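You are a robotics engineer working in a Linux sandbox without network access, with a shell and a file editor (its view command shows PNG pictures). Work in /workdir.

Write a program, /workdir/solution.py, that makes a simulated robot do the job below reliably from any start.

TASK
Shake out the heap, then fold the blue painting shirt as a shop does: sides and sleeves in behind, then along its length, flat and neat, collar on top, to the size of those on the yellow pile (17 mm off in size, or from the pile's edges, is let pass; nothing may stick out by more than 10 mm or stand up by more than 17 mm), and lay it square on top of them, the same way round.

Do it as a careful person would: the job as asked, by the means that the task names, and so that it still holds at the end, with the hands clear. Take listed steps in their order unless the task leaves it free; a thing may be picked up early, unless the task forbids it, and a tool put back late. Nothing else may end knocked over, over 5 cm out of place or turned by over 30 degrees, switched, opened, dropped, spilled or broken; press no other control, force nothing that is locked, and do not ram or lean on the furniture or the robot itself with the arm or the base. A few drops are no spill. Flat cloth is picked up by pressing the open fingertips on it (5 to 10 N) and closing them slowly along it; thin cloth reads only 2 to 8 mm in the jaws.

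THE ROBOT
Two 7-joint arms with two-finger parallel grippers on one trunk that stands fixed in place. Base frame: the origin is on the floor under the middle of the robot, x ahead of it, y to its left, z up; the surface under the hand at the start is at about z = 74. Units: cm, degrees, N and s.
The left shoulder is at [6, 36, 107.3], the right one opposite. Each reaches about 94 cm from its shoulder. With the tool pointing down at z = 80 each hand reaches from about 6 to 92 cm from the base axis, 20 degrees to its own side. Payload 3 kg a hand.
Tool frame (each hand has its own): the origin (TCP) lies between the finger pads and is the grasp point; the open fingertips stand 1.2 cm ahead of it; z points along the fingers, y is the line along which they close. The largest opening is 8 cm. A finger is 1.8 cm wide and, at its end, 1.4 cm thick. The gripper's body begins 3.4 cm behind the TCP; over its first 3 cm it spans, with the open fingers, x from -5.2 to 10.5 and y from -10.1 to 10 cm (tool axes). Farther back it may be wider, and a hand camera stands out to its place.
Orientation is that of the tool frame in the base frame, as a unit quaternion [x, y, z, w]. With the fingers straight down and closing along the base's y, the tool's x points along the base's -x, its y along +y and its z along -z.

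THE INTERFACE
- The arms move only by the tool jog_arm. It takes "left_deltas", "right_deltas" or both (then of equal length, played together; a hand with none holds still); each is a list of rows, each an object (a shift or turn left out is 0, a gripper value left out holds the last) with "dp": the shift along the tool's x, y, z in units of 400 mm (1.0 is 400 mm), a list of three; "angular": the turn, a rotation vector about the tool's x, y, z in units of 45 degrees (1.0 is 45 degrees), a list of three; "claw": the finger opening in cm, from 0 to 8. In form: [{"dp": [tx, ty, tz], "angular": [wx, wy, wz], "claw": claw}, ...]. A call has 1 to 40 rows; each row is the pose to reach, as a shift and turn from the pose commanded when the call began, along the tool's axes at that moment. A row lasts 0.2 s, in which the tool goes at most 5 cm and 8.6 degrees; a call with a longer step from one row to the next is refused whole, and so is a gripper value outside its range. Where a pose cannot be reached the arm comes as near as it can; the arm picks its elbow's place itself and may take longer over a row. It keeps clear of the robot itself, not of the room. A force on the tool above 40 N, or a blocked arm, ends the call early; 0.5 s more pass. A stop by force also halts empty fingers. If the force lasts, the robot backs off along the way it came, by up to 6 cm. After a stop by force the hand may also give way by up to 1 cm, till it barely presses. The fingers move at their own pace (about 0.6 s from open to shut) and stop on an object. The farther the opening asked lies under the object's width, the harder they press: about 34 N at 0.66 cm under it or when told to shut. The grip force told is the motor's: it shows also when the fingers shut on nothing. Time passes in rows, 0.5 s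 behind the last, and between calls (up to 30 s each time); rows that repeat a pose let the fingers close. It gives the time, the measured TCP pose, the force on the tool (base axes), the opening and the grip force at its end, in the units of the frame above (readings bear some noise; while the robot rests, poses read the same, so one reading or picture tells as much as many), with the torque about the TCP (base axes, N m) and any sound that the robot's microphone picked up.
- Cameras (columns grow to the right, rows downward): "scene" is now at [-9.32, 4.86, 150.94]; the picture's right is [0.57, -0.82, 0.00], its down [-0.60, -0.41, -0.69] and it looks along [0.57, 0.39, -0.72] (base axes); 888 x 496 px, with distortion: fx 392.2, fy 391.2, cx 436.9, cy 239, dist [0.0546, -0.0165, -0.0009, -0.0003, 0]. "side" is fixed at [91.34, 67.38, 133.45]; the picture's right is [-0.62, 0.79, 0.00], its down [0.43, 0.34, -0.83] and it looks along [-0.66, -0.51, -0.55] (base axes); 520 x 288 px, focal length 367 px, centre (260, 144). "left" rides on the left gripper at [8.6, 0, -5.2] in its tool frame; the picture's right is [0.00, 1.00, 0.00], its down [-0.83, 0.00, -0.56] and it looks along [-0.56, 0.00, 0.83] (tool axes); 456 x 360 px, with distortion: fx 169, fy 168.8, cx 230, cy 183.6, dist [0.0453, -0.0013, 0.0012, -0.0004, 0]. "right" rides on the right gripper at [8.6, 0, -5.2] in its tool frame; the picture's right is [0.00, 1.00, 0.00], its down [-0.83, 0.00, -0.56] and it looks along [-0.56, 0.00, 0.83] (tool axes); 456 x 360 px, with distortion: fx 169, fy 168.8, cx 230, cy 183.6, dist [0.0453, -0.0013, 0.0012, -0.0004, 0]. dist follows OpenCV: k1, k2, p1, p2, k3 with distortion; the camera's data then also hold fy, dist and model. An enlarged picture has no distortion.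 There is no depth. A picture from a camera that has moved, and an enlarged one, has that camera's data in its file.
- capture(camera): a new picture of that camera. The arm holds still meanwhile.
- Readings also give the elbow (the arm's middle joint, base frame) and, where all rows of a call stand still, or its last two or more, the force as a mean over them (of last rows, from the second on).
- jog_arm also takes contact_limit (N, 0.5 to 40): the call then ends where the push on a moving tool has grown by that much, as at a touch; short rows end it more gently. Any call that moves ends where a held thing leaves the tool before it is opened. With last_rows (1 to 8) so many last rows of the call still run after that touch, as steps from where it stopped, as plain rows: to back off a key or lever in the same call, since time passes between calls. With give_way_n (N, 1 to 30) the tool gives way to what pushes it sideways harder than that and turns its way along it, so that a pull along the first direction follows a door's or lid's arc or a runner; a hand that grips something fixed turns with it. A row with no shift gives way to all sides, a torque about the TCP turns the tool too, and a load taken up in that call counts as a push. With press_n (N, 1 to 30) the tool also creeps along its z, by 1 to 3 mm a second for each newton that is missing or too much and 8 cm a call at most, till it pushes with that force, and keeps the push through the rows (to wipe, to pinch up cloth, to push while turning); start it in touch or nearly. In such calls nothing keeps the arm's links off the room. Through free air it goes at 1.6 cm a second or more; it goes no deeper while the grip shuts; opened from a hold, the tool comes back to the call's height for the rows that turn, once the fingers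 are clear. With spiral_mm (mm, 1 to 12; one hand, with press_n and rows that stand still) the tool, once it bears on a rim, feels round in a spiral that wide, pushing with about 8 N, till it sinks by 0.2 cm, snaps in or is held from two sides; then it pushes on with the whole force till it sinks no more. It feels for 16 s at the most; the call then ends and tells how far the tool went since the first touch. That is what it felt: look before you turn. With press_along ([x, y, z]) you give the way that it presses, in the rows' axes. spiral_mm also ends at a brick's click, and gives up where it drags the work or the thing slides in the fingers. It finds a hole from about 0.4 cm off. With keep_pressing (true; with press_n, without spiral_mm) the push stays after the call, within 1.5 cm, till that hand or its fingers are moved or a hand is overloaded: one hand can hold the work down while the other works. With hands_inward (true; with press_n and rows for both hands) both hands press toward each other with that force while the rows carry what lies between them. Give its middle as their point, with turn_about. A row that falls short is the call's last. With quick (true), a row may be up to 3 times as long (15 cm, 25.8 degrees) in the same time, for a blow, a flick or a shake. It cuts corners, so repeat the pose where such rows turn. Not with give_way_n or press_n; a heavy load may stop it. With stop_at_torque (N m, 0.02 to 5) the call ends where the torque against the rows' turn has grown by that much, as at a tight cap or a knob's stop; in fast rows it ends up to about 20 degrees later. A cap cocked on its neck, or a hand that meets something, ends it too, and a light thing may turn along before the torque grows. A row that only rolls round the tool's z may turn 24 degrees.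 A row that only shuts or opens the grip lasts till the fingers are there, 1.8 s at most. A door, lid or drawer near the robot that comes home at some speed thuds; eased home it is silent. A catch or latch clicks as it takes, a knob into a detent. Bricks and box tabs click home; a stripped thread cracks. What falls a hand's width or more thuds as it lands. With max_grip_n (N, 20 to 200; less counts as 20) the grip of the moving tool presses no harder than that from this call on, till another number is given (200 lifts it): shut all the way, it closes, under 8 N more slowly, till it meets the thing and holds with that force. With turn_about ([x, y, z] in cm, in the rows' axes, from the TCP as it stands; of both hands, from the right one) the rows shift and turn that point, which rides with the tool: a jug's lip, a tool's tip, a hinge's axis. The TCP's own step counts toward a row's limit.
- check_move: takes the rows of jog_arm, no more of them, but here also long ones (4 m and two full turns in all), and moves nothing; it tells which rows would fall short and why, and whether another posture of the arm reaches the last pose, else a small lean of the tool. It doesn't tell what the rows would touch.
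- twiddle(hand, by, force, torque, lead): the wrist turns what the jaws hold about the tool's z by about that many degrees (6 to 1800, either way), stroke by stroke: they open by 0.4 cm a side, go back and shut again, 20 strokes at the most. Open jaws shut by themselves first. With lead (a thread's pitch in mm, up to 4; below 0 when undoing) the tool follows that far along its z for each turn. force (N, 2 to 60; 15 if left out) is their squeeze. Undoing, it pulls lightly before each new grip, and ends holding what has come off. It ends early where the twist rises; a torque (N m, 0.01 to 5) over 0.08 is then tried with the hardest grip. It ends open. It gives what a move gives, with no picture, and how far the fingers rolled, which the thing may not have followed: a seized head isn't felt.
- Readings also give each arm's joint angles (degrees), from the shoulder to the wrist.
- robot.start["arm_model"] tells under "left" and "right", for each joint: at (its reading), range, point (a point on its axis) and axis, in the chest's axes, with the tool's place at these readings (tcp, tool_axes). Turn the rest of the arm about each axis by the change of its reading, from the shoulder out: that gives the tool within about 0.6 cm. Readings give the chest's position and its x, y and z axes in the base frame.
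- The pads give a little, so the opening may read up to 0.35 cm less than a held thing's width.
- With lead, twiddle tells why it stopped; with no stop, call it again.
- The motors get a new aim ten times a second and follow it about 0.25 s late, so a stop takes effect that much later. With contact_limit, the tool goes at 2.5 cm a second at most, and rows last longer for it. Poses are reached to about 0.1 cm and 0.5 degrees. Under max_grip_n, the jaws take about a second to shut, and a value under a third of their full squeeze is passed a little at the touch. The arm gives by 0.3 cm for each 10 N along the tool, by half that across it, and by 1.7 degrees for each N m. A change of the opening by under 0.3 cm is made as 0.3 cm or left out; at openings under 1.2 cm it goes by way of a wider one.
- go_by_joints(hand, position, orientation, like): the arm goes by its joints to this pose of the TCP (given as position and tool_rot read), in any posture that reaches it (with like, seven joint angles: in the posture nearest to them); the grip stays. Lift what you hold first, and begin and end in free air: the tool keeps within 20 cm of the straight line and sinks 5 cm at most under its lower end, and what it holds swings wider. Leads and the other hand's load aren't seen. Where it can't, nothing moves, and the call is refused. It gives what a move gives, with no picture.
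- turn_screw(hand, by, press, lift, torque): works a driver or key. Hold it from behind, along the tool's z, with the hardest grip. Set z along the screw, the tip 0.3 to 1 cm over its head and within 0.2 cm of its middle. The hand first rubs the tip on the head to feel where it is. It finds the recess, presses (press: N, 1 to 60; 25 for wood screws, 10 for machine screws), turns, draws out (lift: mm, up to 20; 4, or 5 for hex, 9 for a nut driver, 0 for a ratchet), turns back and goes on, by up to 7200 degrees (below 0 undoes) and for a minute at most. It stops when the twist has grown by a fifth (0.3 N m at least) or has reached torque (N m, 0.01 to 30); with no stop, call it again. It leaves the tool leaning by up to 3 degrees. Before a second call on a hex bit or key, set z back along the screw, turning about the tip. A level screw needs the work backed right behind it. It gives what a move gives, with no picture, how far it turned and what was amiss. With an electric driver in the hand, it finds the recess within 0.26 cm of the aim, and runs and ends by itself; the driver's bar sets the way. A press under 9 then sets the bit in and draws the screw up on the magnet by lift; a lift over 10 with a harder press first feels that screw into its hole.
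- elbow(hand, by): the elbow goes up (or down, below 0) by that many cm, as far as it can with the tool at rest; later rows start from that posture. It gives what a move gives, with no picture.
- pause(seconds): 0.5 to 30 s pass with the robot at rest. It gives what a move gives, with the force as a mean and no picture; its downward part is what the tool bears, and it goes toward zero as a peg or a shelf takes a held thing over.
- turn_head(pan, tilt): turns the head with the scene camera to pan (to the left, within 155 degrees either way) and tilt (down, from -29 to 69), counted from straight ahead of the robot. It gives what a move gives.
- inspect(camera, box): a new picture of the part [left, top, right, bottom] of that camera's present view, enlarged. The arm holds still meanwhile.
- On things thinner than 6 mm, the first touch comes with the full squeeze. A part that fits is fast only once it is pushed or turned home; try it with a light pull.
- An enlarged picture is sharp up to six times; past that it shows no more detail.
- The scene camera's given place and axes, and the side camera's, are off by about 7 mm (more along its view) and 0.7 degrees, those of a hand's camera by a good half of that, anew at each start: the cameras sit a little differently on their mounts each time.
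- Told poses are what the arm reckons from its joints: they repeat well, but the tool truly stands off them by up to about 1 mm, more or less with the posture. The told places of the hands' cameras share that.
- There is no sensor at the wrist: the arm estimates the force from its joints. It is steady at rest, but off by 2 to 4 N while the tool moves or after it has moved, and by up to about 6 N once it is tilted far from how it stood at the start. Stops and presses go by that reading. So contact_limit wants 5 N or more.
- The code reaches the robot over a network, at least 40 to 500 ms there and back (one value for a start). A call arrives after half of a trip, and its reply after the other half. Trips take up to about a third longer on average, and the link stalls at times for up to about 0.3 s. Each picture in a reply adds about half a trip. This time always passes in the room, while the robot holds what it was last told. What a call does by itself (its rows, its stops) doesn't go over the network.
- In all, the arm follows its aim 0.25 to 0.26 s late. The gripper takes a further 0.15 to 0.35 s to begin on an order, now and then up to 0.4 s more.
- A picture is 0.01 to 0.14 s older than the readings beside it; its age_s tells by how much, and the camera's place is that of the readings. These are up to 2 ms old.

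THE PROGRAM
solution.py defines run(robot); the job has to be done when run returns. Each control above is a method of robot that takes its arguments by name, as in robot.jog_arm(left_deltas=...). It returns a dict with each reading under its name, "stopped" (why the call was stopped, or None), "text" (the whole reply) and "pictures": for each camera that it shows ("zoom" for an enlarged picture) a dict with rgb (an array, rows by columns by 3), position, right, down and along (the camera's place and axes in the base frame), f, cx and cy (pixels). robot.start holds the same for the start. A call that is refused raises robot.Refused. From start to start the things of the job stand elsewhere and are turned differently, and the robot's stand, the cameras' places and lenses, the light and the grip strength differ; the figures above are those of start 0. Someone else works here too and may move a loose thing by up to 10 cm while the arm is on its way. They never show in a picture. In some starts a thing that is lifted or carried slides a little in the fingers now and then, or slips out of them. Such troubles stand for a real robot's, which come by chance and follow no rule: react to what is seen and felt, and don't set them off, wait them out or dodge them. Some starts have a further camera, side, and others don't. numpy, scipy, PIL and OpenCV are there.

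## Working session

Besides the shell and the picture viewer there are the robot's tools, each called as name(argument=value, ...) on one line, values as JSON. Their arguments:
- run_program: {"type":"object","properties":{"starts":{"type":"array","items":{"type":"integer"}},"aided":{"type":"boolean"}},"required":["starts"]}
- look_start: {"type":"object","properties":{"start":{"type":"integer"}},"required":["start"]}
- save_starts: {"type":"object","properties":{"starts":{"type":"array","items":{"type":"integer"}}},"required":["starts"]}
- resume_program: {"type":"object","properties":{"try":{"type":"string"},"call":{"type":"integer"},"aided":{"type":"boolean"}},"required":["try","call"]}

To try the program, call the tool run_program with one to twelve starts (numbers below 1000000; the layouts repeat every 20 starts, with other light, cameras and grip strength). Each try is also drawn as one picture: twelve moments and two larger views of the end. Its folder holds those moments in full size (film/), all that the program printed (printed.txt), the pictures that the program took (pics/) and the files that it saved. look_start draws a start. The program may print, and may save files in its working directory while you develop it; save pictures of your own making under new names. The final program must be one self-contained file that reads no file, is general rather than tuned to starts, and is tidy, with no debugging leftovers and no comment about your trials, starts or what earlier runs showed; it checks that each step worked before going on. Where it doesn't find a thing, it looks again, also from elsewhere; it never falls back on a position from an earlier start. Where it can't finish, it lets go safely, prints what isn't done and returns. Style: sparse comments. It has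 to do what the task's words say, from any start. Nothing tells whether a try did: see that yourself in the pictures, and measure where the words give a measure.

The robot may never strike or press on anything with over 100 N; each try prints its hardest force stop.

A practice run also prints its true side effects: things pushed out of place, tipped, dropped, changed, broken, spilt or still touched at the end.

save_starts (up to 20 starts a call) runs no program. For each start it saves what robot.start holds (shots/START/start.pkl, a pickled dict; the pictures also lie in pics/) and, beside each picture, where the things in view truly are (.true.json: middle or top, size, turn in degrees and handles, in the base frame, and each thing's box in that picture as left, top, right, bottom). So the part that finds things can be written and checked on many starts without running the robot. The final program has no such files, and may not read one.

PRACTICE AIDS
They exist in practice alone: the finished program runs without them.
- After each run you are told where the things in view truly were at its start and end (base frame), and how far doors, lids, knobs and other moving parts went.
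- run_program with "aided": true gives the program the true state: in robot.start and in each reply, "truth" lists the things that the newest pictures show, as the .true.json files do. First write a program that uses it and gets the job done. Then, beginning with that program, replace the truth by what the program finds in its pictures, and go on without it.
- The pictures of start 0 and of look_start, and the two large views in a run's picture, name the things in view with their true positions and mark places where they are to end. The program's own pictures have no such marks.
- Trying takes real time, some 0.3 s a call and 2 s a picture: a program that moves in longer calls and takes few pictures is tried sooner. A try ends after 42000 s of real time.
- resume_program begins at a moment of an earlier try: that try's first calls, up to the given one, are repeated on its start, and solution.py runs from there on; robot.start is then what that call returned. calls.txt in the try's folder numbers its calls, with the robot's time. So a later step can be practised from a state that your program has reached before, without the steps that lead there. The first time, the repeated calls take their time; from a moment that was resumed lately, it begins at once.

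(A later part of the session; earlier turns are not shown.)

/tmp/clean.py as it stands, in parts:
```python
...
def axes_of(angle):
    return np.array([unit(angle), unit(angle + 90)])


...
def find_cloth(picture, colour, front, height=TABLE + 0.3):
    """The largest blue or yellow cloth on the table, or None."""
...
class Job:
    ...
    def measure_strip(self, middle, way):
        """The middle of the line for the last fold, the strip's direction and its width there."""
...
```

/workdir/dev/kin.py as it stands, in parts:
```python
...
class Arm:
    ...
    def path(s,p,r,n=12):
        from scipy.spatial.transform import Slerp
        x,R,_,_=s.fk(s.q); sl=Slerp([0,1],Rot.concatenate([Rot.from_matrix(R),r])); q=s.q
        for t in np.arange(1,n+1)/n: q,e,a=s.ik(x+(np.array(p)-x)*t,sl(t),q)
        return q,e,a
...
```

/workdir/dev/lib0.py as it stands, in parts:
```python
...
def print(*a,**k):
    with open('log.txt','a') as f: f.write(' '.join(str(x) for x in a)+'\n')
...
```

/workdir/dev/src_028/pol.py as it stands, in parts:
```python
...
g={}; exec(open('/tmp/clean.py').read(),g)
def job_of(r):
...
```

View /workdir/dev/v.jpg

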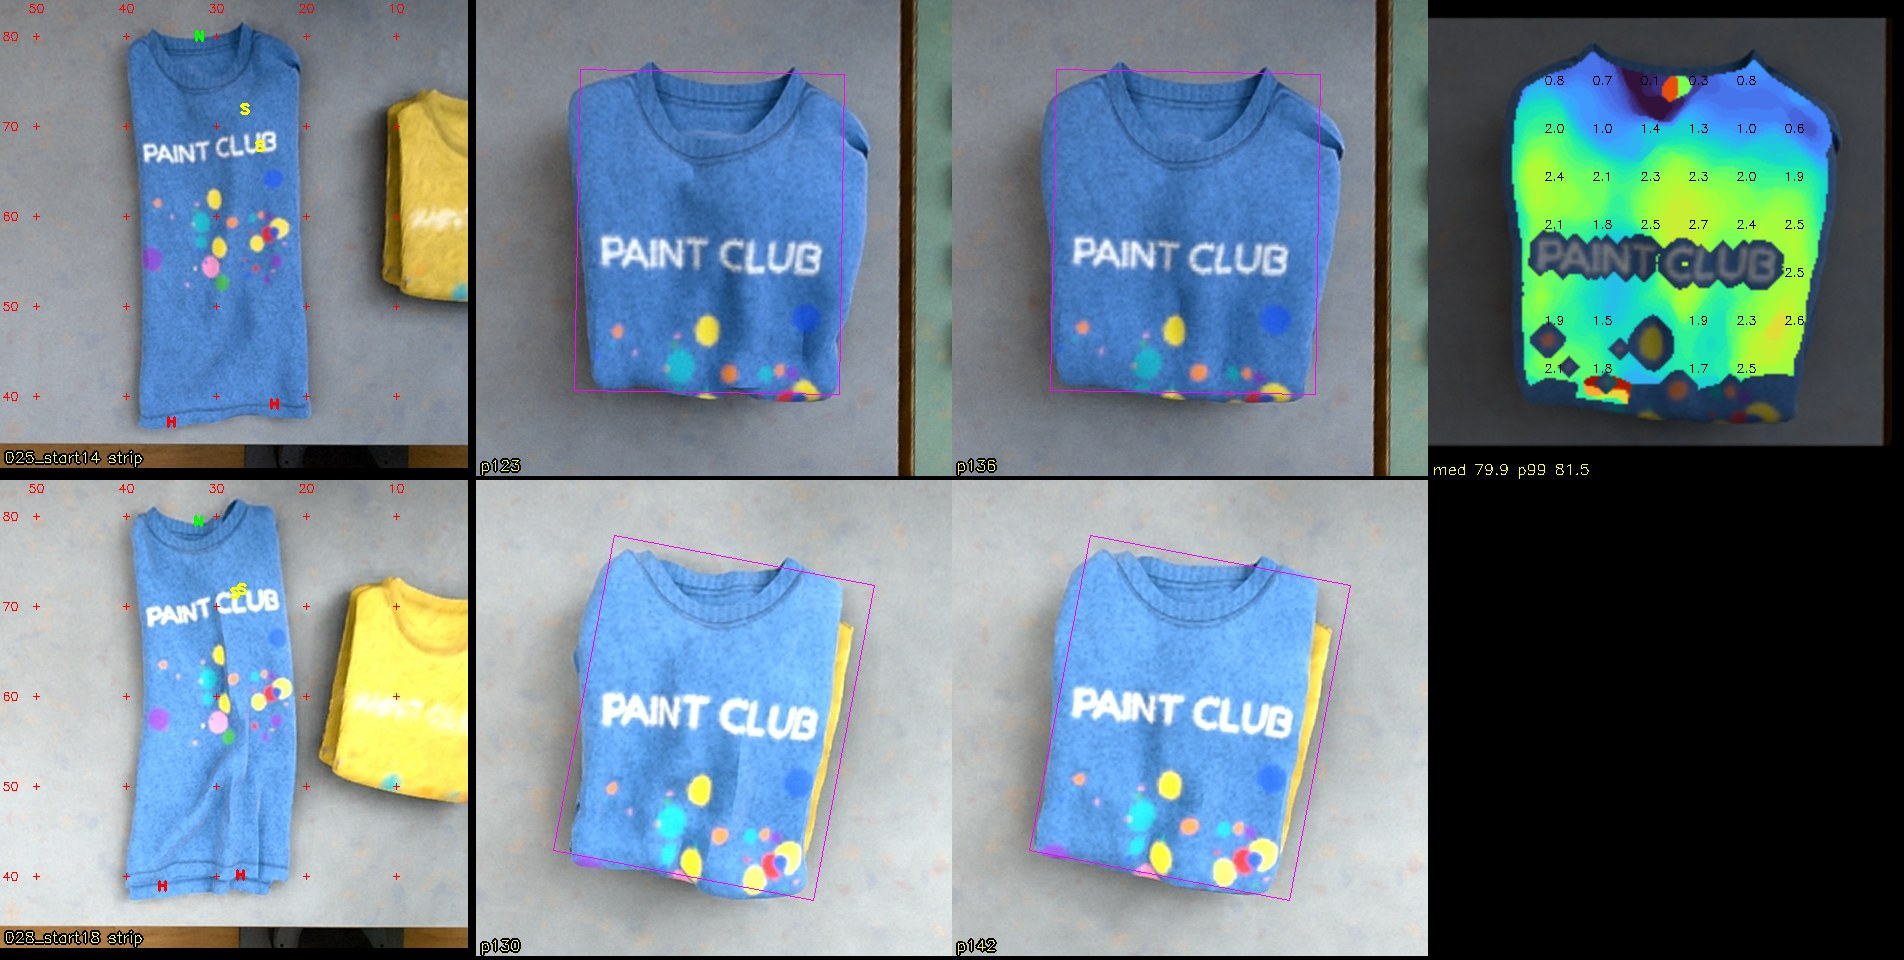

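```bash
cd /workdir/src; cat > /tmp/t.py <<'E'
import sys; sys.path.insert(0,'/workdir/src')
from pol import *
globals().update({k:g[k] for k in ('unit','axes_of','heading','norm','find_cloth')})
for r in ('025_start14','026_start16','028_start18','028_start19','028_start3'):
    j,E,pic=job_of(r); ms=[e for e in E if 'measure_strip' in e[1]][-1]; res=[e for e in E if 'see_result' in e[1]]
    sh=find_cloth(pic(ms[0]),'blue',j.front); j.see_shirt=lambda p:sh
    mid,way,w=j.measure_strip(sh.centre,0)
    L=(sh.points-mid)@axes_of(way).T
    prof=lambda L,a:(lambda s:(s.min(),s.max()))(L[np.abs(L[:,0]-a)<1,1])
    print(r,'way %.1f w %.1f'%(way,w),'strip',[np.round(prof(L,a),1).tolist() for a in (-18,-9,0,7,14,19)],'far centroid %.2f'%L[L[:,0]>11,1].mean(),'near %.2f'%L[L[:,0]<-11,1].mean())
    k=int(r.split('start')[1]); t=PL[k]
    for e in (res[0],res[-1]):
        p=find_cloth(pic(e[0]),'blue',j.front,79.7); L=(p.points-j.pile.centre)@axes_of(j.pile.facing).T
        print('      packet',[np.round(prof(L,a),1).tolist() for a in (-9,-4,2.5,7.5)],'far centroid %.2f'%L[L[:,0]>0,1].mean(),'near %.2f'%L[L[:,0]<0,1].mean(),'along',L[:,0].min().round(1),L[:,0].max().round(1))
E
python3 /tmp/t.py
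```

```text
025_start14 way 2.0 w 17.7 strip [[-9.2, 9.8], [-9.1, 9.1], [-8.9, 8.8], [-8.9, 8.9], [-9.2, 9.5], [-9.5, 9.7]] far centroid 0.20 near 0.31
      packet [[-9.2, 8.3], [-10.0, 9.0], [-10.7, 9.8], [-10.8, 10.3]] far centroid -0.19 near -0.55 along -11.5 11.8
      packet [[-8.8, 9.2], [-9.6, 9.5], [-10.5, 10.4], [-10.6, 10.3]] far centroid 0.05 near -0.05 along -11.6 11.8
026_start16 way -0.5 w 17.1 strip [[-8.0, 9.0], [-8.1, 8.7], [-8.5, 8.6], [-8.4, 8.4], [-8.1, 8.9], [-8.1, 9.3]] far centroid 0.29 near 0.48
      packet [[-8.2, 8.6], [-8.1, 8.9], [-8.8, 9.4], [-8.6, 9.7]] far centroid 0.31 near 0.09 along -12.1 11.7
      packet [[-8.1, 9.2], [-8.1, 9.2], [-8.5, 9.6], [-8.4, 9.9]] far centroid 0.54 near 0.43 along -11.8 12.1
028_start18 way 0.3 w 17.1 strip [[-7.6, 10.5], [-8.2, 9.4], [-8.5, 8.5], [-8.1, 8.5], [-7.3, 9.3], [-6.8, 9.6]] far centroid 0.99 near 1.49
      packet [[-7.9, 8.5], [-7.5, 8.8], [-7.5, 10.6], [-7.2, 10.3]] far centroid 1.46 near 0.74 along -12.0 12.2
      packet [[-7.9, 9.2], [-7.5, 9.4], [-7.5, 10.5], [-7.0, 10.5]] far centroid 1.57 near 1.12 along -11.5 12.4
028_start19 way -3.9 w 15.6 strip [[-8.8, 9.0], [-8.2, 8.4], [-8.1, 7.9], [-8.1, 8.1], [-8.0, 8.8], [-8.3, 9.1]] far centroid 0.28 near 0.10
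      packet [[-7.8, 8.3], [-8.1, 9.0], [-8.8, 9.9], [-9.1, 10.0]] far centroid 0.45 near 0.56 along -11.7 11.5
      packet [[-7.9, 8.3], [-8.1, 9.3], [-8.5, 10.0], [-8.8, 10.1]] far centroid 0.53 near 0.51 along -11.9 12.0
028_start3 way -3.8 w 16.7 strip [[-7.9, 8.7], [-8.3, 8.7], [-8.4, 8.4], [-8.5, 8.4], [-8.2, 9.3], [-7.9, 9.6]] far centroid 0.57 near 0.48
      packet [[-8.2, 8.2], [-8.5, 8.8], [-8.4, 10.1], [-8.2, 9.8]] far centroid 0.75 near -0.01 along -11.7 11.5
      packet [[-7.8, 8.4], [-8.3, 9.0], [-8.4, 9.9], [-8.2, 10.1]] far centroid 0.82 near 0.41 along -11.7 11.7
```

```bash
cd /workdir/src; ls -la; wc -l a_head.py b_vision.py c_motion.py d_job.py; cat build.sh; cat a_head.py; cat d_job.py
```

```text
total 196
drwxr-xr-x 2 agent agent  4096 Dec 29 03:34 .
drwxr-xr-x 8 agent agent  4096 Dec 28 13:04 ..
-rw-r--r-- 1 agent agent  1874 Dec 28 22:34 a_head.py
-rw-r--r-- 1 agent agent 11232 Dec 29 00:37 b_vision.py
-rwxr-xr-x 1 agent agent   167 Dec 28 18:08 build.sh
-rw-r--r-- 1 agent agent  8041 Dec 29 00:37 c_motion.py
-rw-r--r-- 1 agent agent 31249 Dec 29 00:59 d_job.py
-rw-r--r-- 1 agent agent   239 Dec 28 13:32 ed.py
-rw-r--r-- 1 agent agent   977 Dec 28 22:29 faces.py
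-rw-r--r-- 1 agent agent  1277 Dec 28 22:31 faces2.py
-rw-r--r-- 1 agent agent   703 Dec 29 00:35 fin.py
-rw-r--r-- 1 agent agent  9117 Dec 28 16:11 mock2.py
-rw-r--r-- 1 agent agent  6832 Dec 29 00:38 mock3.py
-rw-r--r-- 1 agent agent  2405 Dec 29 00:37 pol.py
-rw-r--r-- 1 agent agent  1273 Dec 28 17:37 seq.py
-rw-r--r-- 1 agent agent  1033 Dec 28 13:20 t1.py
-rw-r--r-- 1 agent agent   765 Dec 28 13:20 t2.py
-rw-r--r-- 1 agent agent   187 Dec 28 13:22 t3.py
-rw-r--r-- 1 agent agent   188 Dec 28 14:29 t4.py
-rw-r--r-- 1 agent agent   838 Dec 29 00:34 t5.py
-rw-r--r-- 1 agent agent  1384 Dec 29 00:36 t6.py
-rw-r--r-- 1 agent agent   813 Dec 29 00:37 t7.py
-rw-r--r-- 1 agent agent   472 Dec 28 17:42 tc.py
-rw-r--r-- 1 agent agent   898 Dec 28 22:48 tf.py
-rw-r--r-- 1 agent agent  1234 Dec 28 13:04 tv.py
-rw-r--r-- 1 agent agent  1819 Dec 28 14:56 v.py
-rw-r--r-- 1 agent agent  1493 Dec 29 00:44 y_all.py
-rw-r--r-- 1 agent agent   711 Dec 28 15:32 y_back.py
-rw-r--r-- 1 agent agent   255 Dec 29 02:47 y_e.py
-rw-r--r-- 1 agent agent   806 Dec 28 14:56 y_pat.py
-rw-r--r-- 1 agent agent  1352 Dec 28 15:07 y_pin.py
-rw-r--r-- 1 agent agent   384 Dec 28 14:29 y_place.py
-rw-r--r-- 1 agent agent   870 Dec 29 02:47 y_res.py
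-rw-r--r-- 1 agent agent  1684 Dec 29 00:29 y_t.py
-rw-r--r-- 1 agent agent   505 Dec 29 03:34 z.py
-rw-r--r-- 1 agent agent  3515 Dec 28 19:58 z_dev.py
   63 a_head.py
  230 b_vision.py
  179 c_motion.py
  569 d_job.py
 1041 total
#!/bin/bash
cd /workdir/src; cat a_head.py b_vision.py c_motion.py d_job.py "$@" > /workdir/solution.py
cat a_head.py b_vision.py c_motion.py d_job.py > /tmp/clean.py
"""Shakes out the blue shirt, folds it like the yellow ones and lays it on their pile.

Lengths are in cm and angles in degrees, in the base frame. A hand's pose is the array
[x, y, z, yaw, lean_x, lean_y, opening]: at yaw 0 the fingers close along y and the camera is
toward -x; the lean points where the fingers point, and its length is their tilt.
"""
from contextlib import suppress
from functools import cached_property
from itertools import product

import cv2
import numpy as np
from scipy import ndimage as ndi
from scipy.spatial.transform import Rotation

TABLE = 74.0
TIME_LIMIT = 1100
HANDS = ('left', 'right')
SHOULDER = {'left': np.array([6, 36, 107.3]), 'right': np.array([6, -36, 107.3])}
DOWN = Rotation.from_quat([0, 1, 0, 0])
HAND_CAMERA = np.array([8.6, 0, -5.2])
HAND_HULL = np.array([[10.4, 2, -3.9], [10.4, -2, -3.9], [3, 10, -3.7], [3, -10, -3.7],
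                      [-3, 10, -3.7], [-3, -10, -3.7], [-5.2, 0, -3.4]])
ELBOW_UP = [0, 0, 0, 120, 0, 60, 0]
PARK = np.array([60., -28, 100, 20, 0, 0, 8])
WORK_AREA = np.array([60., 42])
SPREAD = 2.2  # by this much the folded strip widens when it is lifted and laid again
CELL = 0.2
GRID = np.stack(np.meshgrid(np.arange(24, 104, CELL), np.arange(-24, 92, CELL), indexing='ij'), -1)


class Setback(Exception):
    """A step did not come out as planned."""


class Miss(Setback):
    """A pinch caught nothing."""


def unit(angle):
    return np.array([np.cos(np.radians(angle)), np.sin(np.radians(angle))])


def axes_of(angle):
    return np.array([unit(angle), unit(angle + 90)])


def heading(vector):
    return np.degrees(np.arctan2(vector[1], vector[0]))


def near(angle, middle, period=360):
    return (angle - middle + period / 2) % period - period / 2 + middle


def norm(vector):
    return np.linalg.norm(vector, axis=-1)


def peak(points, score):
    return points[np.argmax(score)]


# ---------------------------------------------------------------- the job

class Job:
    def __init__(self, robot):
        self.robot = robot
        self.arms = Arms(robot)
        self.camera_error = np.zeros(2)
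        self.front = self.pile = None
        self.setbacks = 0

    # ---- room around the hands

    def surface(self, point, margin=0.0):
        return self.pile.top if self.pile and self.pile.distance(point) < margin else TABLE

    def clearance(self, pose):
        return min(point[2] - self.surface(point, 0.3) for point in pose[:3] + attitude(pose).apply(HAND_HULL))

    def has_footing(self, pose):
        """Whether both fingers come down beside the pile, or both on it."""
        half = (pose[6] / 2 + 0.7) * unit(pose[3] + 90)
        gaps = [self.pile.distance(fingertips(pose) + side * half) for side in (-1, 1)]
        return min(gaps) > 1.3 or max(gaps) < 0

    def carry(self, hand, point, height, yaw, lean=(0, 0)):
        """A pose for the closed hand, leaning as far as reach needs and high enough to touch nothing."""
        for extra in range(0, 70, 3):
            pose = tips_at(point, height, yaw, lean + extra * unit(outward(hand, point)))
            if stretch(hand, pose) < 70.2:
                break
        return shifted(pose, up=max(0, 0.5 - self.clearance(pose)))

    def grips(self, hand, point, yaw, opening, tilt=0, twists=(0, -15, 15, -30, 30)):
        """Poses that pinch at a point, best first; the hand tilts only about the line it closes along."""
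        found = []
        for twist in twists:
            for limit, lean in product((70.7, 71.4), sorted(range(-34, 28), key=lambda lean: abs(lean - tilt))):
                pose = tips_at(point, self.surface(point) + 0.3, yaw + twist, lean * unit(yaw + twist), opening)
                if stretch(hand, pose) < limit and self.clearance(pose) > 0 and self.has_footing(pose):
                    found.append((abs(twist) + abs(lean - tilt) + 15 * limit, pose))
                    break
        return [pose for _, pose in sorted(found, key=lambda option: option[0])]

    def descend(self, plans, gap=0.7):
        """Brings the open hands down on the grips of the first plan that is in reach; returns its rest."""
        for grips, rest in plans:
            low = {hand: pose - np.r_[attitude(pose).apply([0, 0, gap]), 0, 0, 0, 0] for hand, pose in grips.items()}
            # The right hand gets under the left forearm before that comes down.
            high = {hand: shifted(pose, up=24 if hand == 'left' and len(low) > 1 else 7) for hand, pose in low.items()}
            for hand, pose in high.items():
                while stretch(hand, pose) > 71:
                    pose[:2] -= unit(outward(hand, pose))
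            if self.arms.reaches([high, low, grips, *rest]):
                self.arms.move(high, low)
                return rest
        raise Setback('the hands cannot reach the next grip')

    def withdraw(self):
        """Takes the empty hands up and out of each other's way."""
        left, right = (self.arms.pose[hand] for hand in HANDS)
        key = {'left': shifted(left, up=max(0, 96 - left[2]), opening=8)}
        if norm(right[:3] - PARK[:3]) > 3:
            key['right'] = shifted(right, (PARK[:2] - right[:2]) / 4, max(0, 88 - right[2]), 8)
        while stretch('left', key['left']) > 70.5:
            key['left'][:2] -= unit(outward('left', left))
        return key

    # ---- looking

    def look(self, point, height=48, yaw=0):
        """An enlarged picture by the left hand from above a point, with the right hand parked."""
        pose = np.r_[point, TABLE + height, yaw, -19 * unit(yaw), 8].astype(float)
        pose[:3] -= attitude(pose).apply(HAND_CAMERA)
        while stretch('left', pose) > 70:
            pose[:2] -= 0.5 * unit(outward('left', pose))
        self.arms.move(self.withdraw(), {'left': pose, 'right': PARK}, exact=False)
        self.arms.settle('right', PARK)
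        self.arms.settle('left', pose)
        return self.corrected(self.robot.inspect(camera='left', box=[88, 8, 372, 232])['pictures']['zoom'])

    def corrected(self, picture):
        shift = self.camera_error @ [picture['right'], picture['down']]
        return dict(picture, position=np.asarray(picture['position']) + shift)

    def survey(self):
        """Finds the table's edge, the offset of the hand camera and the pile."""
        self.robot.turn_head(pan=28, tilt=40)
        turned, straight = (self.look(WORK_AREA - (3, 0), yaw=yaw) for yaw in (-180, 0))
        heaps = [find_cloth(picture, 'blue', find_table_front(straight), TABLE + 2) for picture in (turned, straight)]
        if all(heaps) and norm(heaps[0].centre - heaps[1].centre) < 2.5:
            error = (heaps[0].centre - heaps[1].centre) / 2
            self.camera_error = np.linalg.solve(np.array([straight['right'], straight['down']])[:, :2].T, error)
        self.front = find_table_front(self.corrected(straight))
        self.see_pile()

    def see_pile(self):
        top = self.pile.top if self.pile else TABLE + 4
        centre = self.pile.centre if self.pile else None
        for _ in range(3):
            if centre is None:
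                centre = self.search('yellow', top)
            picture = self.look(centre, 36)
            shape = find_cloth(picture, 'yellow', self.front, top - 2)
            centre = shape and shape.centre
            if shape and not shape.cut_off:
                top = self.pile.top if self.pile else self.feel_height(centre)
                self.pile = Pile(find_cloth(picture, 'yellow', self.front, top - 2) or shape, top)
                return
        raise Setback('the yellow pile is not in view')

    def feel_height(self, point):
        above = shifted(self.carry('left', point, TABLE + 10, 0), opening=3)
        self.arms.move({'left': above})
        with suppress(Setback):
            self.arms.jog({'left': [shifted(above, up=-down) for down in np.arange(0.3, 9.5, 0.3)]}, contact_limit=7)
        return TABLE + 10 - (above[2] - self.arms.pose['left'][2])

    def search(self, colour, height=TABLE + 0.3):
        """The rough place of a cloth from wide pictures, taken from elsewhere if need be."""
        for point in (None, WORK_AREA - (0, 25), WORK_AREA + (5, 20)):
            if point is not None:
                self.look(point)
            for camera in ('left', 'scene'):
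                shape = find_cloth(self.robot.capture(camera=camera)['pictures'][camera], colour, self.front, height)
                if shape:
                    return (shape.points.min(0) + shape.points.max(0)) / 2
        raise Setback(f'the {colour} cloth is not in view')

    def see_shirt(self, point=WORK_AREA):
        for _ in range(3):
            picture = self.look(point)
            shirt = find_cloth(picture, 'blue', self.front)
            if shirt and not shirt.cut_off:
                break
            point = self.search('blue')
        if not shirt:
            raise Setback('the blue shirt is not in view')
        if self.pile_moved(picture):
            with suppress(Setback):
                self.see_pile()
        return shirt

    def pile_moved(self, picture):
        yellow = find_cloth(picture, 'yellow', self.front, self.pile.top - 2)
        return yellow and max(map(self.pile.distance, yellow.outline)) > 4

    # ---- shaking out

    def tip_grips(self, hand, shirt, tip):
        """Grips across a tip of the cloth; after a setback they lie deeper and are turned."""
        inward = heading(shirt.points[norm(shirt.points - tip) < 5].mean(0) - tip)
        point = tip + (1.5 + 0.7 * min(self.setbacks, 3)) * unit(inward)
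        yaw = easy_yaw(hand, point, inward + 90 + 35 * (self.setbacks % 2))
        # Close to the shoulder an upright hand would be in line with the forearm.
        tilt = np.clip(2.5 * (43 - norm(point - SHOULDER[hand][:2])), 0, 22)
        tilt *= -np.sign(unit(yaw) @ unit(outward(hand, point)))
        return self.grips(hand, point, yaw, 3.5, tilt, (0, -25, 25, -50, 50, -80, 80))

    def near_spot(self, inset, gap):
        """A place by the table's edge, as near to the right arm as the pile allows."""
        spot = np.array([self.front + inset, 23])
        while min(self.pile.distance(spot + (along, 0)) for along in (0, 6, 12)) < gap:
            spot[1] += 0.5
        return spot

    def trail(self, shirt, tip):
        """Shakes the shirt by one tip and drags it out, with that tip ending near the right arm."""
        self.descend((({'left': grip}, []) for grip in self.tip_grips('left', shirt, tip)), gap=1.6)
        self.arms.pinch(['left'], 9, wait=6)
        start, end = np.array([self.front + 23, 72]), self.near_spot(7, 7)
        self.arms.move({'left': shifted(self.arms.pose['left'], up=20)}, {'left': tips_at(start, TABLE + 56, 0)},
                       holding=['left'])
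        self.arms.shake(['left'], 12, 3)
        self.arms.move(*({'left': tips_at(start + (end - start) * part, TABLE + height, 0, (-lean, 0)), 'step': 4}
                         for part, height, lean in ((0.03, 50, 0), (0.5, 23, 5), (1, 2, 16))), holding=['left'])
        self.arms.release(['left'])

    def spread(self, shirt, *ends):
        """Shakes the shirt by two ends, pulled straight, and drags it down; returns where the ends lie."""
        def hold(point, height, way, slack=0):
            return {'right': self.carry('right', point, TABLE + height, 55, 12 * unit(55)),
                    'left': self.carry('left', point + (span - slack) * unit(way), TABLE + height, 0), 'step': 4.4}

        rights, lefts = (self.tip_grips(hand, shirt, end) for hand, end in zip(('right', 'left'), ends))
        self.descend(({'right': right, 'left': left}, []) for right, left in product(rights[:3], lefts[:2]))
        self.arms.pinch(HANDS, 9)
        span = norm(fingertips(self.arms.pose['left']) - fingertips(self.arms.pose['right']))
        way, end = heading(ends[1] - ends[0]), self.near_spot(5.5, 4)
        self.arms.move(hold(ends[0] + (0, 2), 13, way), hold(end + (20, -4), 43, 80), holding=HANDS)
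        span = self.arms.pull_taut(50)
        self.arms.shake(HANDS, 12, 2)
        # The long drag unrolls edges that have curled under.
        self.arms.move(hold(end + (35, -8), 33, 78), hold(end + (30, -7), 17, 79), hold(end + (14, -2), 7, 84, 0.5),
                       hold(end + (3, 0), 2.5, 89, 1), hold(end, 2, 90, 2.5), holding=HANDS)
        self.arms.release(HANDS)
        return end, end + (0, span)

    def next_tips(self, shirt, collar, laid):
        """One tip to trail the shirt by, or two to spread it by.

        The aim is the wearer's left sleeve in the right hand and the opposite hem corner in the left:
        laid down from there, the collar lies face up and in reach of both hands.
        """
        gaps = np.array([self.pile.distance(point) for point in shirt.outline])
        free = (shirt.outline[:, 0] > self.front + 0.8) & ((gaps > 3) | (gaps < -1.5))
        if self.setbacks > 1 or not free.any():
< truncated lines 316-404 >
... flat = lays and self.lies_flat(shirt, collar)
            if flat and shirt.points[:, 0].min() > self.front + 1:
                return
            # At first the right shoulder lies in pleats, and is clear only next to the collar.
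            most = 9 if lays else 4.3
            can_lay = lays < 4 and self.setbacks < 2 and self.shoulder_plans(collar, most)
            try:
                if can_lay and (not flat or lays == 1 or lays == 2 and self.is_creased(shirt, collar)):
                    self.lay_by_shoulders(collar, most)
                    laid, lays = None, lays + 1
                elif flat and collar.middle[0] < self.front + 50 and self.setbacks < 4:
                    self.tug(collar)
                elif len(tips := self.next_tips(shirt, collar, laid)) == 2:
                    laid, lays = (*self.spread(shirt, *tips), laid[2] + 1 if laid else 1), 0
                else:
                    self.trail(shirt, *tips)
                    laid, lays = None, 0
                self.setbacks = 0
            except Setback as setback:
                self.recover(setback)
        raise Setback('the shirt could not be laid out')

    def tug(self, collar):
        """Draws the shirt by its neck until the hem is on the table."""
        point = collar.back - 1.5 * unit(collar.facing)
        distance = max(self.front + 2 * self.pile.length + 2.5 - collar.middle[0], 4)
        self.descend(({'left': grip}, []) for grip in self.grips('left', point, -90, 4))
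        self.arms.pinch(['left'], 9)
        self.arms.move(*(dict(left=self.carry('left', point + (distance * part, 0), TABLE + height, -90), step=2.5)
                         for part, height in ((0.2, 1.5), (0.8, 1.5), (1, 0.7))), holding=['left'])
        self.arms.release(['left'], rise=6)

    # ---- folding

    def fold_behind(self, shirt, line, twin, side, heights, swings, goal=None):
        """Lifts the shirt along a line from hem to shoulder and lays it again with the outer part under it.

        The line is pulled to the length of its twin on the other side, which draws a pleat out of it.
        """
        way = heading(line[1] - line[0])
        along, inward = unit(way), unit(way - 90 * side)
        hem, shoulder = (shirt.rim(np.mean(line, axis=0), sign * along) - 1.5 * sign * along for sign in (-1, 1))
        length = norm(shoulder - hem)
        pleat = np.clip(norm(shirt.rim(twin, along) - shirt.rim(twin, -along)) - 3.5 - length, 0, 4)
        end, end_way = goal or (hem - 0.8 * inward, way)
        back, heights, swings = unit(end_way - 90 * side), np.array(heights), np.array(swings)

        def hold(point, way, lifts, swings, tension, twist, lean, roll=0):
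            span = length + pleat + tension
            right = point + (2.2 + swings[0]) * back
            left = point + span * unit(way) + (1.7 + swings[1]) * back
            left += (right - left) * (1 - span / np.hypot(norm(left - right), lifts[1] - lifts[0]))
            return {'right': self.carry('right', right, TABLE + lifts[0], way + twist,
                                        lean * unit(way + twist) + roll * back),
                    'left': self.carry('left', left, TABLE + lifts[1], way)}

        def plans():
            rights = self.grips('right', hem, way, 5, 8, (0, 15, 30))[:3]
            lefts = self.grips('left', shoulder, way, 4, 0, (0, -15))[:1]
            for right, left, roll in product(rights, lefts, (15, 15 - 30 * side)):
                hand = right[3] - way, norm(right[4:6])
                yield {'right': right, 'left': left}, [
                    hold(hem, way, (3, 3), (0.5, 0.5), 0.4 - pleat, *hand),
                    hold((hem + end) / 2, (way + end_way) / 2, 0.75 * heights, swings / 2, 0.9, *hand),
                    hold(end, end_way, heights, swings, 1.1, *hand, roll),
                    dict(hold(end, end_way, (4, 5), (6, 7), 1.1, *hand, roll), step=3),
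                    dict(hold(end, end_way, (1.3, 1.4), (0.3, 0.3), 1.1, *hand), step=2),
                    hold(end, end_way, (1.2, 1.3), (0, 0), 0.2, *hand)]

        rest = self.descend(plans())
        self.arms.pinch(HANDS, 10, creep=inward)
        self.arms.move(*rest, holding=HANDS)
        self.arms.release(HANDS, -2.7 * back, 3.5)

    def strip_site(self):
        """Hem corner and direction for the first folded edge: clear of the pile, and near the right arm."""
        pile, sites = self.pile, []
        for way, y in product(range(0, 16, 2), np.arange(20, 32, 0.25)):
            along, across = unit(way), unit(way + 90)
            corner = np.array([self.front + 2.2 + pile.width * along[1], y])
            if min(pile.distance(corner + a * along) - 1.8 * (16 < a < 26) for a in range(0, 46, 2)) > 1.3:
                hem, middle = (norm(corner + a * along + b * across - SHOULDER['right'][:2])
                               for a, b in ((2, pile.width - 1.5), (pile.length - 2, 2)))
                sites.append((max(hem - 3, middle), way, corner))
        if not sites:
            raise Setback('there is no room beside the pile')
        _, way, corner = min(sites, key=lambda site: site[0])
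        return corner, way

    def fold_first_side(self):
        """Folds the right side behind; returns the hem corner and direction of the folded edge."""
        shirt = self.see_shirt(WORK_AREA - (0, 4))
        collar = find_collar(shirt, 20)
        if not collar:
            raise Setback('the collar does not lie flat')
        width = self.pile.width - SPREAD
        way = heading(collar.middle - shirt.centre)
        corners = [shirt.farthest(unit(way + turn)) for turn in (135, -135)]
        hem = np.mean(corners, axis=0)
        if norm(corners[0] - corners[1]) < 1.4 * self.pile.width or norm(collar.middle - hem) < 1.75 * self.pile.length:
            raise Setback('the hem does not lie flat')
        aside = (width / 2 + 0.4) * unit(heading(collar.middle - hem) - 90)
        corner, site = self.strip_site()
        self.fold_behind(shirt, [hem + aside, collar.middle + aside], (hem + collar.middle) / 2 - aside, -1,
                         (14, 23), (18, 25), (corner + 1.5 * unit(site), site))
        return corner, site

    def fold_second_side(self, corner, site):
        """Folds the left side behind; returns the middle and direction of the strip."""
        shirt = self.see_shirt(corner + 23 * unit(site) + 12 * unit(site + 90))
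        width = self.pile.width - SPREAD
        point, facing = shirt.side(site - 90)
        along, across = unit(facing + 90), -unit(facing)
        if np.percentile((shirt.points - point) @ across, 0.2) < -1:
            raise Setback('the first side is not folded in')
        point = point + along * ((shirt.centre - point) @ along)
        line = [point - 20 * along + (width + 0.2) * across, point + 20 * along + (width - 0.2) * across]
        self.fold_behind(shirt, line, point + 1.5 * across, 1, (13, 18), (13, 15))
        return point + width / 2 * across, facing + 90

    def measure_strip(self, middle, way):
        """The middle of the line for the last fold, the strip's direction and its width there."""
        shirt = self.see_shirt(middle)
        (a, facing_a), (b, facing_b) = shirt.side(way - 90), shirt.side(way + 90)
        way = (facing_a + facing_b) / 2
        along, across = unit(way), unit(way + 90)
        local = (shirt.outline - (a + b) / 2) @ axes_of(way).T
        if not -3.3 < np.ptp(local[:, 1]) - self.pile.width < 0.8:
            raise Setback('the sides are not folded to the size of the pile')
        middle = (a + b) / 2 + (local[:, 0].max() - self.pile.length - 0.6) * along
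        a, b = shirt.rim(middle, -across), shirt.rim(middle, across)
        return (a + b) / 2, way, norm(b - a)

    def lay_on_pile(self, middle, way):
        """Lifts the strip by its middle and lays it on the pile with the lower half under the collar's half."""
        self.see_pile()
        middle, way, width = self.measure_strip(middle, way)
        pile, reach = self.pile, width / 2 - 4.2
        ahead = unit(pile.facing)

        def hold(point, height, way, right, twist, lean, apart):
            across = unit(way + 90)
            return {'right': self.carry('right', point - (right + 0.2) * across, height, way + 90 + twist,
                                        apart[0] * across + lean * unit(way)),
                    'left': self.carry('left', point + (reach + 0.2) * across, height, way - 90,
                                       -apart[1] * across + lean * unit(way))}

        def plans():
            rights = [(offset, grip) for offset in reach + np.arange(3) for grip in self.grips(
                'right', middle - offset * unit(way + 90), way + 90, 7.2, 15, (0, -10, -20, -35, 15))[:2]]
            for (offset, right), (lean, last) in product(rights, ((25, 35), (25, 22), (15, 10))):
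                twist, tilt = right[3] - way - 90, norm(right[4:6])
                apart = (tilt, np.clip(34 - tilt, 8, 24))
                rest = [hold(middle, TABLE + 5, way, offset, twist, 0, apart),
                        hold(middle, pile.top + 25, way, offset, twist, lean / 2, (17, 17))]
                for place, height, tip, step in ((pile.length / 2, 25, lean, 4), (pile.length / 2 + 1.3, 21, lean, 3),
                                                 (-3, 6.5, lean, 3), (3 - pile.length / 2, 1.1, last, 2)):
                    key = hold(pile.at(place, 0), pile.top + height, pile.facing, offset, twist / 2, tip, (17, 17))
                    rest.append(dict(key, step=step))
                for left in self.grips('left', middle + reach * unit(way + 90), way - 90, 7.2, apart[1])[:1]:
                    yield {'right': right, 'left': left}, rest

        rest = self.descend(plans())
        self.arms.pinch(HANDS, 10)
        self.arms.move(*rest[:3], holding=HANDS)
        self.arms.move(*rest[3:], holding=HANDS)
        held = dict(self.arms.pose)
        self.arms.move(*({hand: shifted(held[hand], -back * ahead, up, 3) for hand in HANDS}
                         for back, up in ((0, 0.5), (1.5, 1), (3, 2), (4, 9))))

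    def pat(self):
        """Presses the ridges of the folded shirt down, from the collar's end to the fold."""
        keys = []
        for place in ((6, 5.3), (2, 5.3), (-2, 5.3), (-8, 5.3), (-8, -5.3), (-2, -5.3), (2, -5.3), (6, -5.3)):
            pose = self.carry('left', self.pile.at(*place), self.pile.top + 0.9, self.pile.facing)
            keys += [{'left': shifted(pose, up=up, opening=3)} for up in (4, 0, 0, 4)]
        self.arms.move({'left': shifted(keys[0]['left'], up=5)}, *keys)

    def nudge(self, place, side):
        """Pushes a side of the folded shirt in where it hangs over the pile."""
        pile, keys = self.pile, []
        for out, up, step in ((4.5, 6, 4.6), (4.5, -0.5, 4), (1.3, -0.5, 1), (1, 0.3, 0.5),
                              (0, 0.3, 0.6), (0, 0.3, 1), (2, 0.5, 2), (3, 6, 4)):
            pose = self.carry('left', pile.at(place, side * (pile.width / 2 + out)), pile.top + up, pile.facing - 90)
            keys.append({'left': shifted(pose, opening=3), 'step': step})
        self.arms.move(*keys)

    def see_result(self):
        """The outline of the folded shirt along and across the pile, and how far it lies beyond each edge."""
        pile = self.pile
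        picture = self.look(pile.centre, 36)
        shirt = find_cloth(picture, 'blue', self.front, pile.top + 1.5)
        if not shirt or self.pile_moved(picture):
            raise Setback('the shirt is not on the pile')
        outline = (shirt.outline - pile.centre) @ axes_of(pile.facing).T
        return outline, np.r_[outline.max(0), -outline.min(0)] - np.tile([pile.length, pile.width], 2) / 2

    def square_up(self):
        """Pushes in what hangs over, pats the shirt flat and checks its edges against the pile's."""
        for attempt in range(3):
            outline, beyond = self.see_result()
            sides = [side for side, over in ((1, beyond[1]), (-1, beyond[3])) if 0.8 < over < 3.2]
            if attempt == 2 or attempt and not sides:
                break
            for side in sides:
                bulge = outline[side * outline[:, 1] > np.max(side * outline[:, 1]) - 0.5]
                self.nudge(np.clip(np.median(bulge[:, 0]), -8, 8), side)
            self.pat()
        if np.abs(beyond).max() > 1.7 or np.abs(beyond[:2] + beyond[2:] - 0.4).max() > 2:
            raise Setback('the folded shirt does not match the pile')

    # ---- the whole

    def put_down(self, held):
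        """Lowers what the hands hold on the free part of the table."""
        pose = dict(self.arms.pose)
        way = np.array([52, 27 if 'right' in held else 45]) - pose[held[-1]][:2]
        aside = {'left': np.array([55., 66, 105, 0, 0, 0, 8]), 'right': PARK}
        free = {hand: key for hand, key in self.withdraw().items() if hand not in held}
        raised = {hand: shifted(pose[hand], up=3) for hand in held}
        self.arms.move({**free, **raised}, {**aside, **raised},
                       *({hand: self.carry(hand, pose[hand][:2] + way * part, TABLE + height, pose[hand][3])
                          for hand in held} for part, height in ((0.4, 48), (1, 44), (1, 8))), exact=False)

    def let_go(self):
        held = [hand for hand in HANDS if self.arms.holds(hand)]
        if any(self.arms.pose[hand][2] > self.surface(self.arms.pose[hand]) + 6 for hand in held):
            with suppress(Setback):
                self.put_down(held)
        low = [hand for hand, pose in self.arms.pose.items() if pose[6] == 0 or pose[2] < self.surface(pose, 5) + 6]
        with suppress(Setback):
            self.arms.release(low)

    def in_time(self):
        return self.arms.state['time_s'] < TIME_LIMIT and self.setbacks < 12

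    def recover(self, setback):
        print(f'Trying again, as {setback}.')
        self.setbacks += 1
        self.let_go()

    def insist(self, step, *arguments):
        """Takes a step anew if its pinch misses."""
        for _ in range(2):
            try:
                return step(*arguments)
            except Miss as miss:
                self.recover(miss)
        return step(*arguments)

    def work(self):
        while True:
            try:
                self.lay_out()
                edge = self.insist(self.fold_first_side)
                strip = self.insist(self.fold_second_side, *edge)
                self.insist(self.lay_on_pile, *strip)
                return self.square_up()
            except Setback as setback:
                if not self.in_time():
                    raise
                self.recover(setback)


def run(robot):
    job = Job(robot)
    try:
        job.survey()
        job.work()
        print('The folded shirt lies on the pile.')
    except (Setback, robot.Refused) as trouble:
        print(f'Not done: {trouble}.')
        job.let_go()
        with suppress(Setback):
            job.arms.move(job.withdraw())
```

```bash
cd /workdir/src; cat c_motion.py
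```

```text
# ---------------------------------------------------------------- moving

def attitude(pose):
    yaw, lean_x, lean_y = np.radians(pose[3:6])
    return Rotation.from_rotvec([lean_y, -lean_x, 0]) * Rotation.from_rotvec([0, 0, yaw]) * DOWN


def tips_at(point, height, yaw, lean=(0, 0), opening=0.0):
    """The pose that has the fingertips around a point, with their lowest edge at this height."""
    pose = np.r_[point, 0, yaw, lean, opening].astype(float)
    axes = attitude(pose).as_matrix()
    pose[:2] -= 0.9 * axes[:2, 2]
    pose[2] = height + np.abs(axes[2]) @ (0.9, opening / 2 + 1.4, 1.2)
    return pose


def fingertips(pose):
    return pose[:2] + 0.9 * attitude(pose).apply([0, 0, 1])[:2]


def shifted(pose, way=(0, 0), up=0.0, opening=None):
    pose = pose + np.r_[way, up, 0, 0, 0, 0]
    if opening is not None:
        pose[6] = opening
    return pose


def stretch(hand, pose):
    """Distance from shoulder to wrist; the arm is straight at about 71.7."""
    axis = attitude(pose).apply([0, 0, 1])
    arm = pose[:3] - 21 * axis - SHOULDER[hand]
    return np.hypot(norm(arm - (arm @ axis) * axis) - 8.8, arm @ axis)


def outward(hand, point):
    return heading(point[:2] - SHOULDER[hand][:2])


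def easy_yaw(hand, point, yaw):
    """Of the two yaws that close along the same line, the one in the middle of the wrist's range."""
    return near(yaw, outward(hand, point) + (30 if hand == 'right' else -30), 180)


def turn_between(a, b):
    return abs(b[3] - a[3]) + norm(b[4:6] - a[4:6])


class Arms:
    """Moves the hands in step through keys: dicts of a pose per hand and, if wanted, a 'step' per row."""

    def __init__(self, robot):
        self.robot = robot
        self.pose = {hand: np.r_[np.zeros(6), robot.start[hand + '_grip_width']] for hand in HANDS}
        self.read(robot.start)

    def read(self, reply):
        self.state = reply
        for hand in HANDS:
            turn = Rotation.from_quat(reply[hand + '_tool_rot'])
            axis = turn.apply([0, 0, 1])
            lean = np.degrees(np.arctan2(norm(axis[:2]), -axis[2])) * unit(heading(axis))
            yaw = -(attitude(np.r_[0, 0, 0, 0, lean]).inv() * turn).as_rotvec(degrees=True)[2]
            old = self.pose[hand]
            self.pose[hand] = np.r_[reply[hand + '_position'], near(yaw, old[3]), lean, old[6]]

    def grip(self, hand):
        return self.state[hand + '_grip_width']

    def holds(self, hand):
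        return self.pose[hand][6] == 0 and self.grip(hand) > 0.08

    def trace(self, keys, coarse=False):
        paths = {hand: [self.pose[hand]] for hand in HANDS if any(hand in key for key in keys)}
        for key in keys if paths else ():
            step, turn = (30, 45) if coarse else (key.get('step', 4.6), 8.4)
            legs = [(path, key.get(hand, path[-1])) for hand, path in paths.items()]
            count = max(int(max(norm(end[:3] - path[-1][:3]) / step, turn_between(path[-1], end) / turn)) + 1
                        for path, end in legs)
            for path, end in legs:
                leg = np.linspace(path[-1], end, count + 1)[1:]
                leg[:, 6] = end[6]
                path.extend(leg)
        return {hand: path[1:] for hand, path in paths.items()}

    def rows(self, paths):
        calls = {}
        for hand, path in paths.items():
            start = self.pose[hand]
            back, opening, turn = attitude(start).inv(), start[6], np.zeros(3)
            rows = calls[hand + '_deltas'] = []
            for pose in path:
                short = (back * attitude(pose)).as_rotvec(degrees=True)
                turn = min(short, short * (1 - 360 / max(norm(short), 1e-6)), key=lambda way: norm(way - turn))
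                rows.append({'dp': (back.apply(pose[:3] - start[:3]) / 40).tolist(), 'angular': (turn / 45).tolist()})
                if pose[6] != opening:
                    opening = rows[-1]['claw'] = float(pose[6])
        return calls

    def reaches(self, keys):
        paths = {hand: path[:40] for hand, path in self.trace(keys, coarse=True).items()}
        return 'every row is in reach' in self.robot.check_move(**self.rows(paths))['text']

    def jog(self, paths, **options):
        try:
            reply = self.robot.jog_arm(**self.rows(paths), **options)
        except self.robot.Refused as refusal:
            raise Setback(f'a move was refused: {refusal}') from refusal
        for hand, path in paths.items():
            self.pose[hand] = path[-1]
        self.read(reply)
        if reply['stopped']:
            raise Setback(f"a move was stopped: {reply['stopped']}")

    def move(self, *keys, holding=(), exact=True):
        paths = self.trace(keys)
        while any(paths.values()):
            count = max(1, min(sum(turn_between(self.pose[hand], pose) < 165 for pose in path[:40])
                               for hand, path in paths.items()))
            self.jog({hand: path[:count] for hand, path in paths.items()})
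            for hand, path in paths.items():
                if exact and norm(self.pose[hand][:3] - path[count - 1][:3]) > 1.5:
                    raise Setback(f'the {hand} hand fell short')
            paths = {hand: path[count:] for hand, path in paths.items()}
        self.check(holding)

    def check(self, hands):
        for hand in hands:
            if not self.holds(hand):
                raise Setback(f'the {hand} hand has no hold of the cloth')

    def shake(self, hands, depth, times):
        paths = {hand: [shifted(self.pose[hand], up=-depth), self.pose[hand]] * times + [self.pose[hand]] * 2
                 for hand in hands}
        self.jog(paths, quick=True)
        self.check(hands)

    def pull_taut(self, most):
        """Moves the left hand away from the right one until the cloth pulls; returns their distance."""
        apart = fingertips(self.pose['left']) - fingertips(self.pose['right'])
        way, start = unit(heading(apart)), self.pose['left']
        path = [shifted(start, way * more) for more in np.arange(0.5, most - norm(apart), 0.5)[:40]]
        if path:
            with suppress(Setback):
                self.jog({'left': path}, contact_limit=5)
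        self.check(HANDS)
        return norm(fingertips(self.pose['left']) - fingertips(self.pose['right'])) - 1

    def pinch(self, hands, force, creep=np.zeros(2), wait=1):
        """Presses the open fingertips on the cloth and, after some rows, shuts them; creep keeps one in place."""
        count = int((max(self.pose[hand][6] for hand in hands) - 1.2) / 0.5)
        paths = {}
        for hand in hands:
            pose = self.pose[hand]
            openings = [*[pose[6]] * wait, *np.linspace(pose[6], 1.2, count + 1), 0]
            paths[hand] = [shifted(pose, creep * (pose[6] - max(opening, 0.6)) / 2, 0, opening) for opening in openings]
        self.jog(paths, press_n=force)
        if not all(map(self.holds, hands)):
            raise Miss('a pinch caught nothing')

    def release(self, hands, sweep=np.zeros(2), opening=4.0, rise=8):
        """Opens, strokes the pinched ridge flat and rises."""
        low = {}
        for hand in hands:
            pose = self.pose[hand]
            low[hand] = shifted(pose, up=abs(attitude(pose).as_matrix()[2, 1]) * opening / 2, opening=opening)
        self.move(low, *({hand: shifted(low[hand], sweep * part, up) for hand in hands}
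                         for part, up in ((0.5, 0), (1, 0), (1, rise))))

    def settle(self, hand, pose):
        """Goes to a pose by the joints if the arm has not got there, or only in a twisted posture."""
        joints = self.state[hand + '_joint angles']
        if abs(joints[2]) > 60 or abs(joints[4]) > 90 or norm(self.pose[hand][:3] - pose[:3]) > 1.5:
            with suppress(self.robot.Refused):
                reply = self.robot.go_by_joints(hand=hand, position=pose[:3].tolist(), like=ELBOW_UP,
                                                orientation=attitude(pose).as_quat().tolist())
                self.pose[hand] = pose
                self.read(reply)
```

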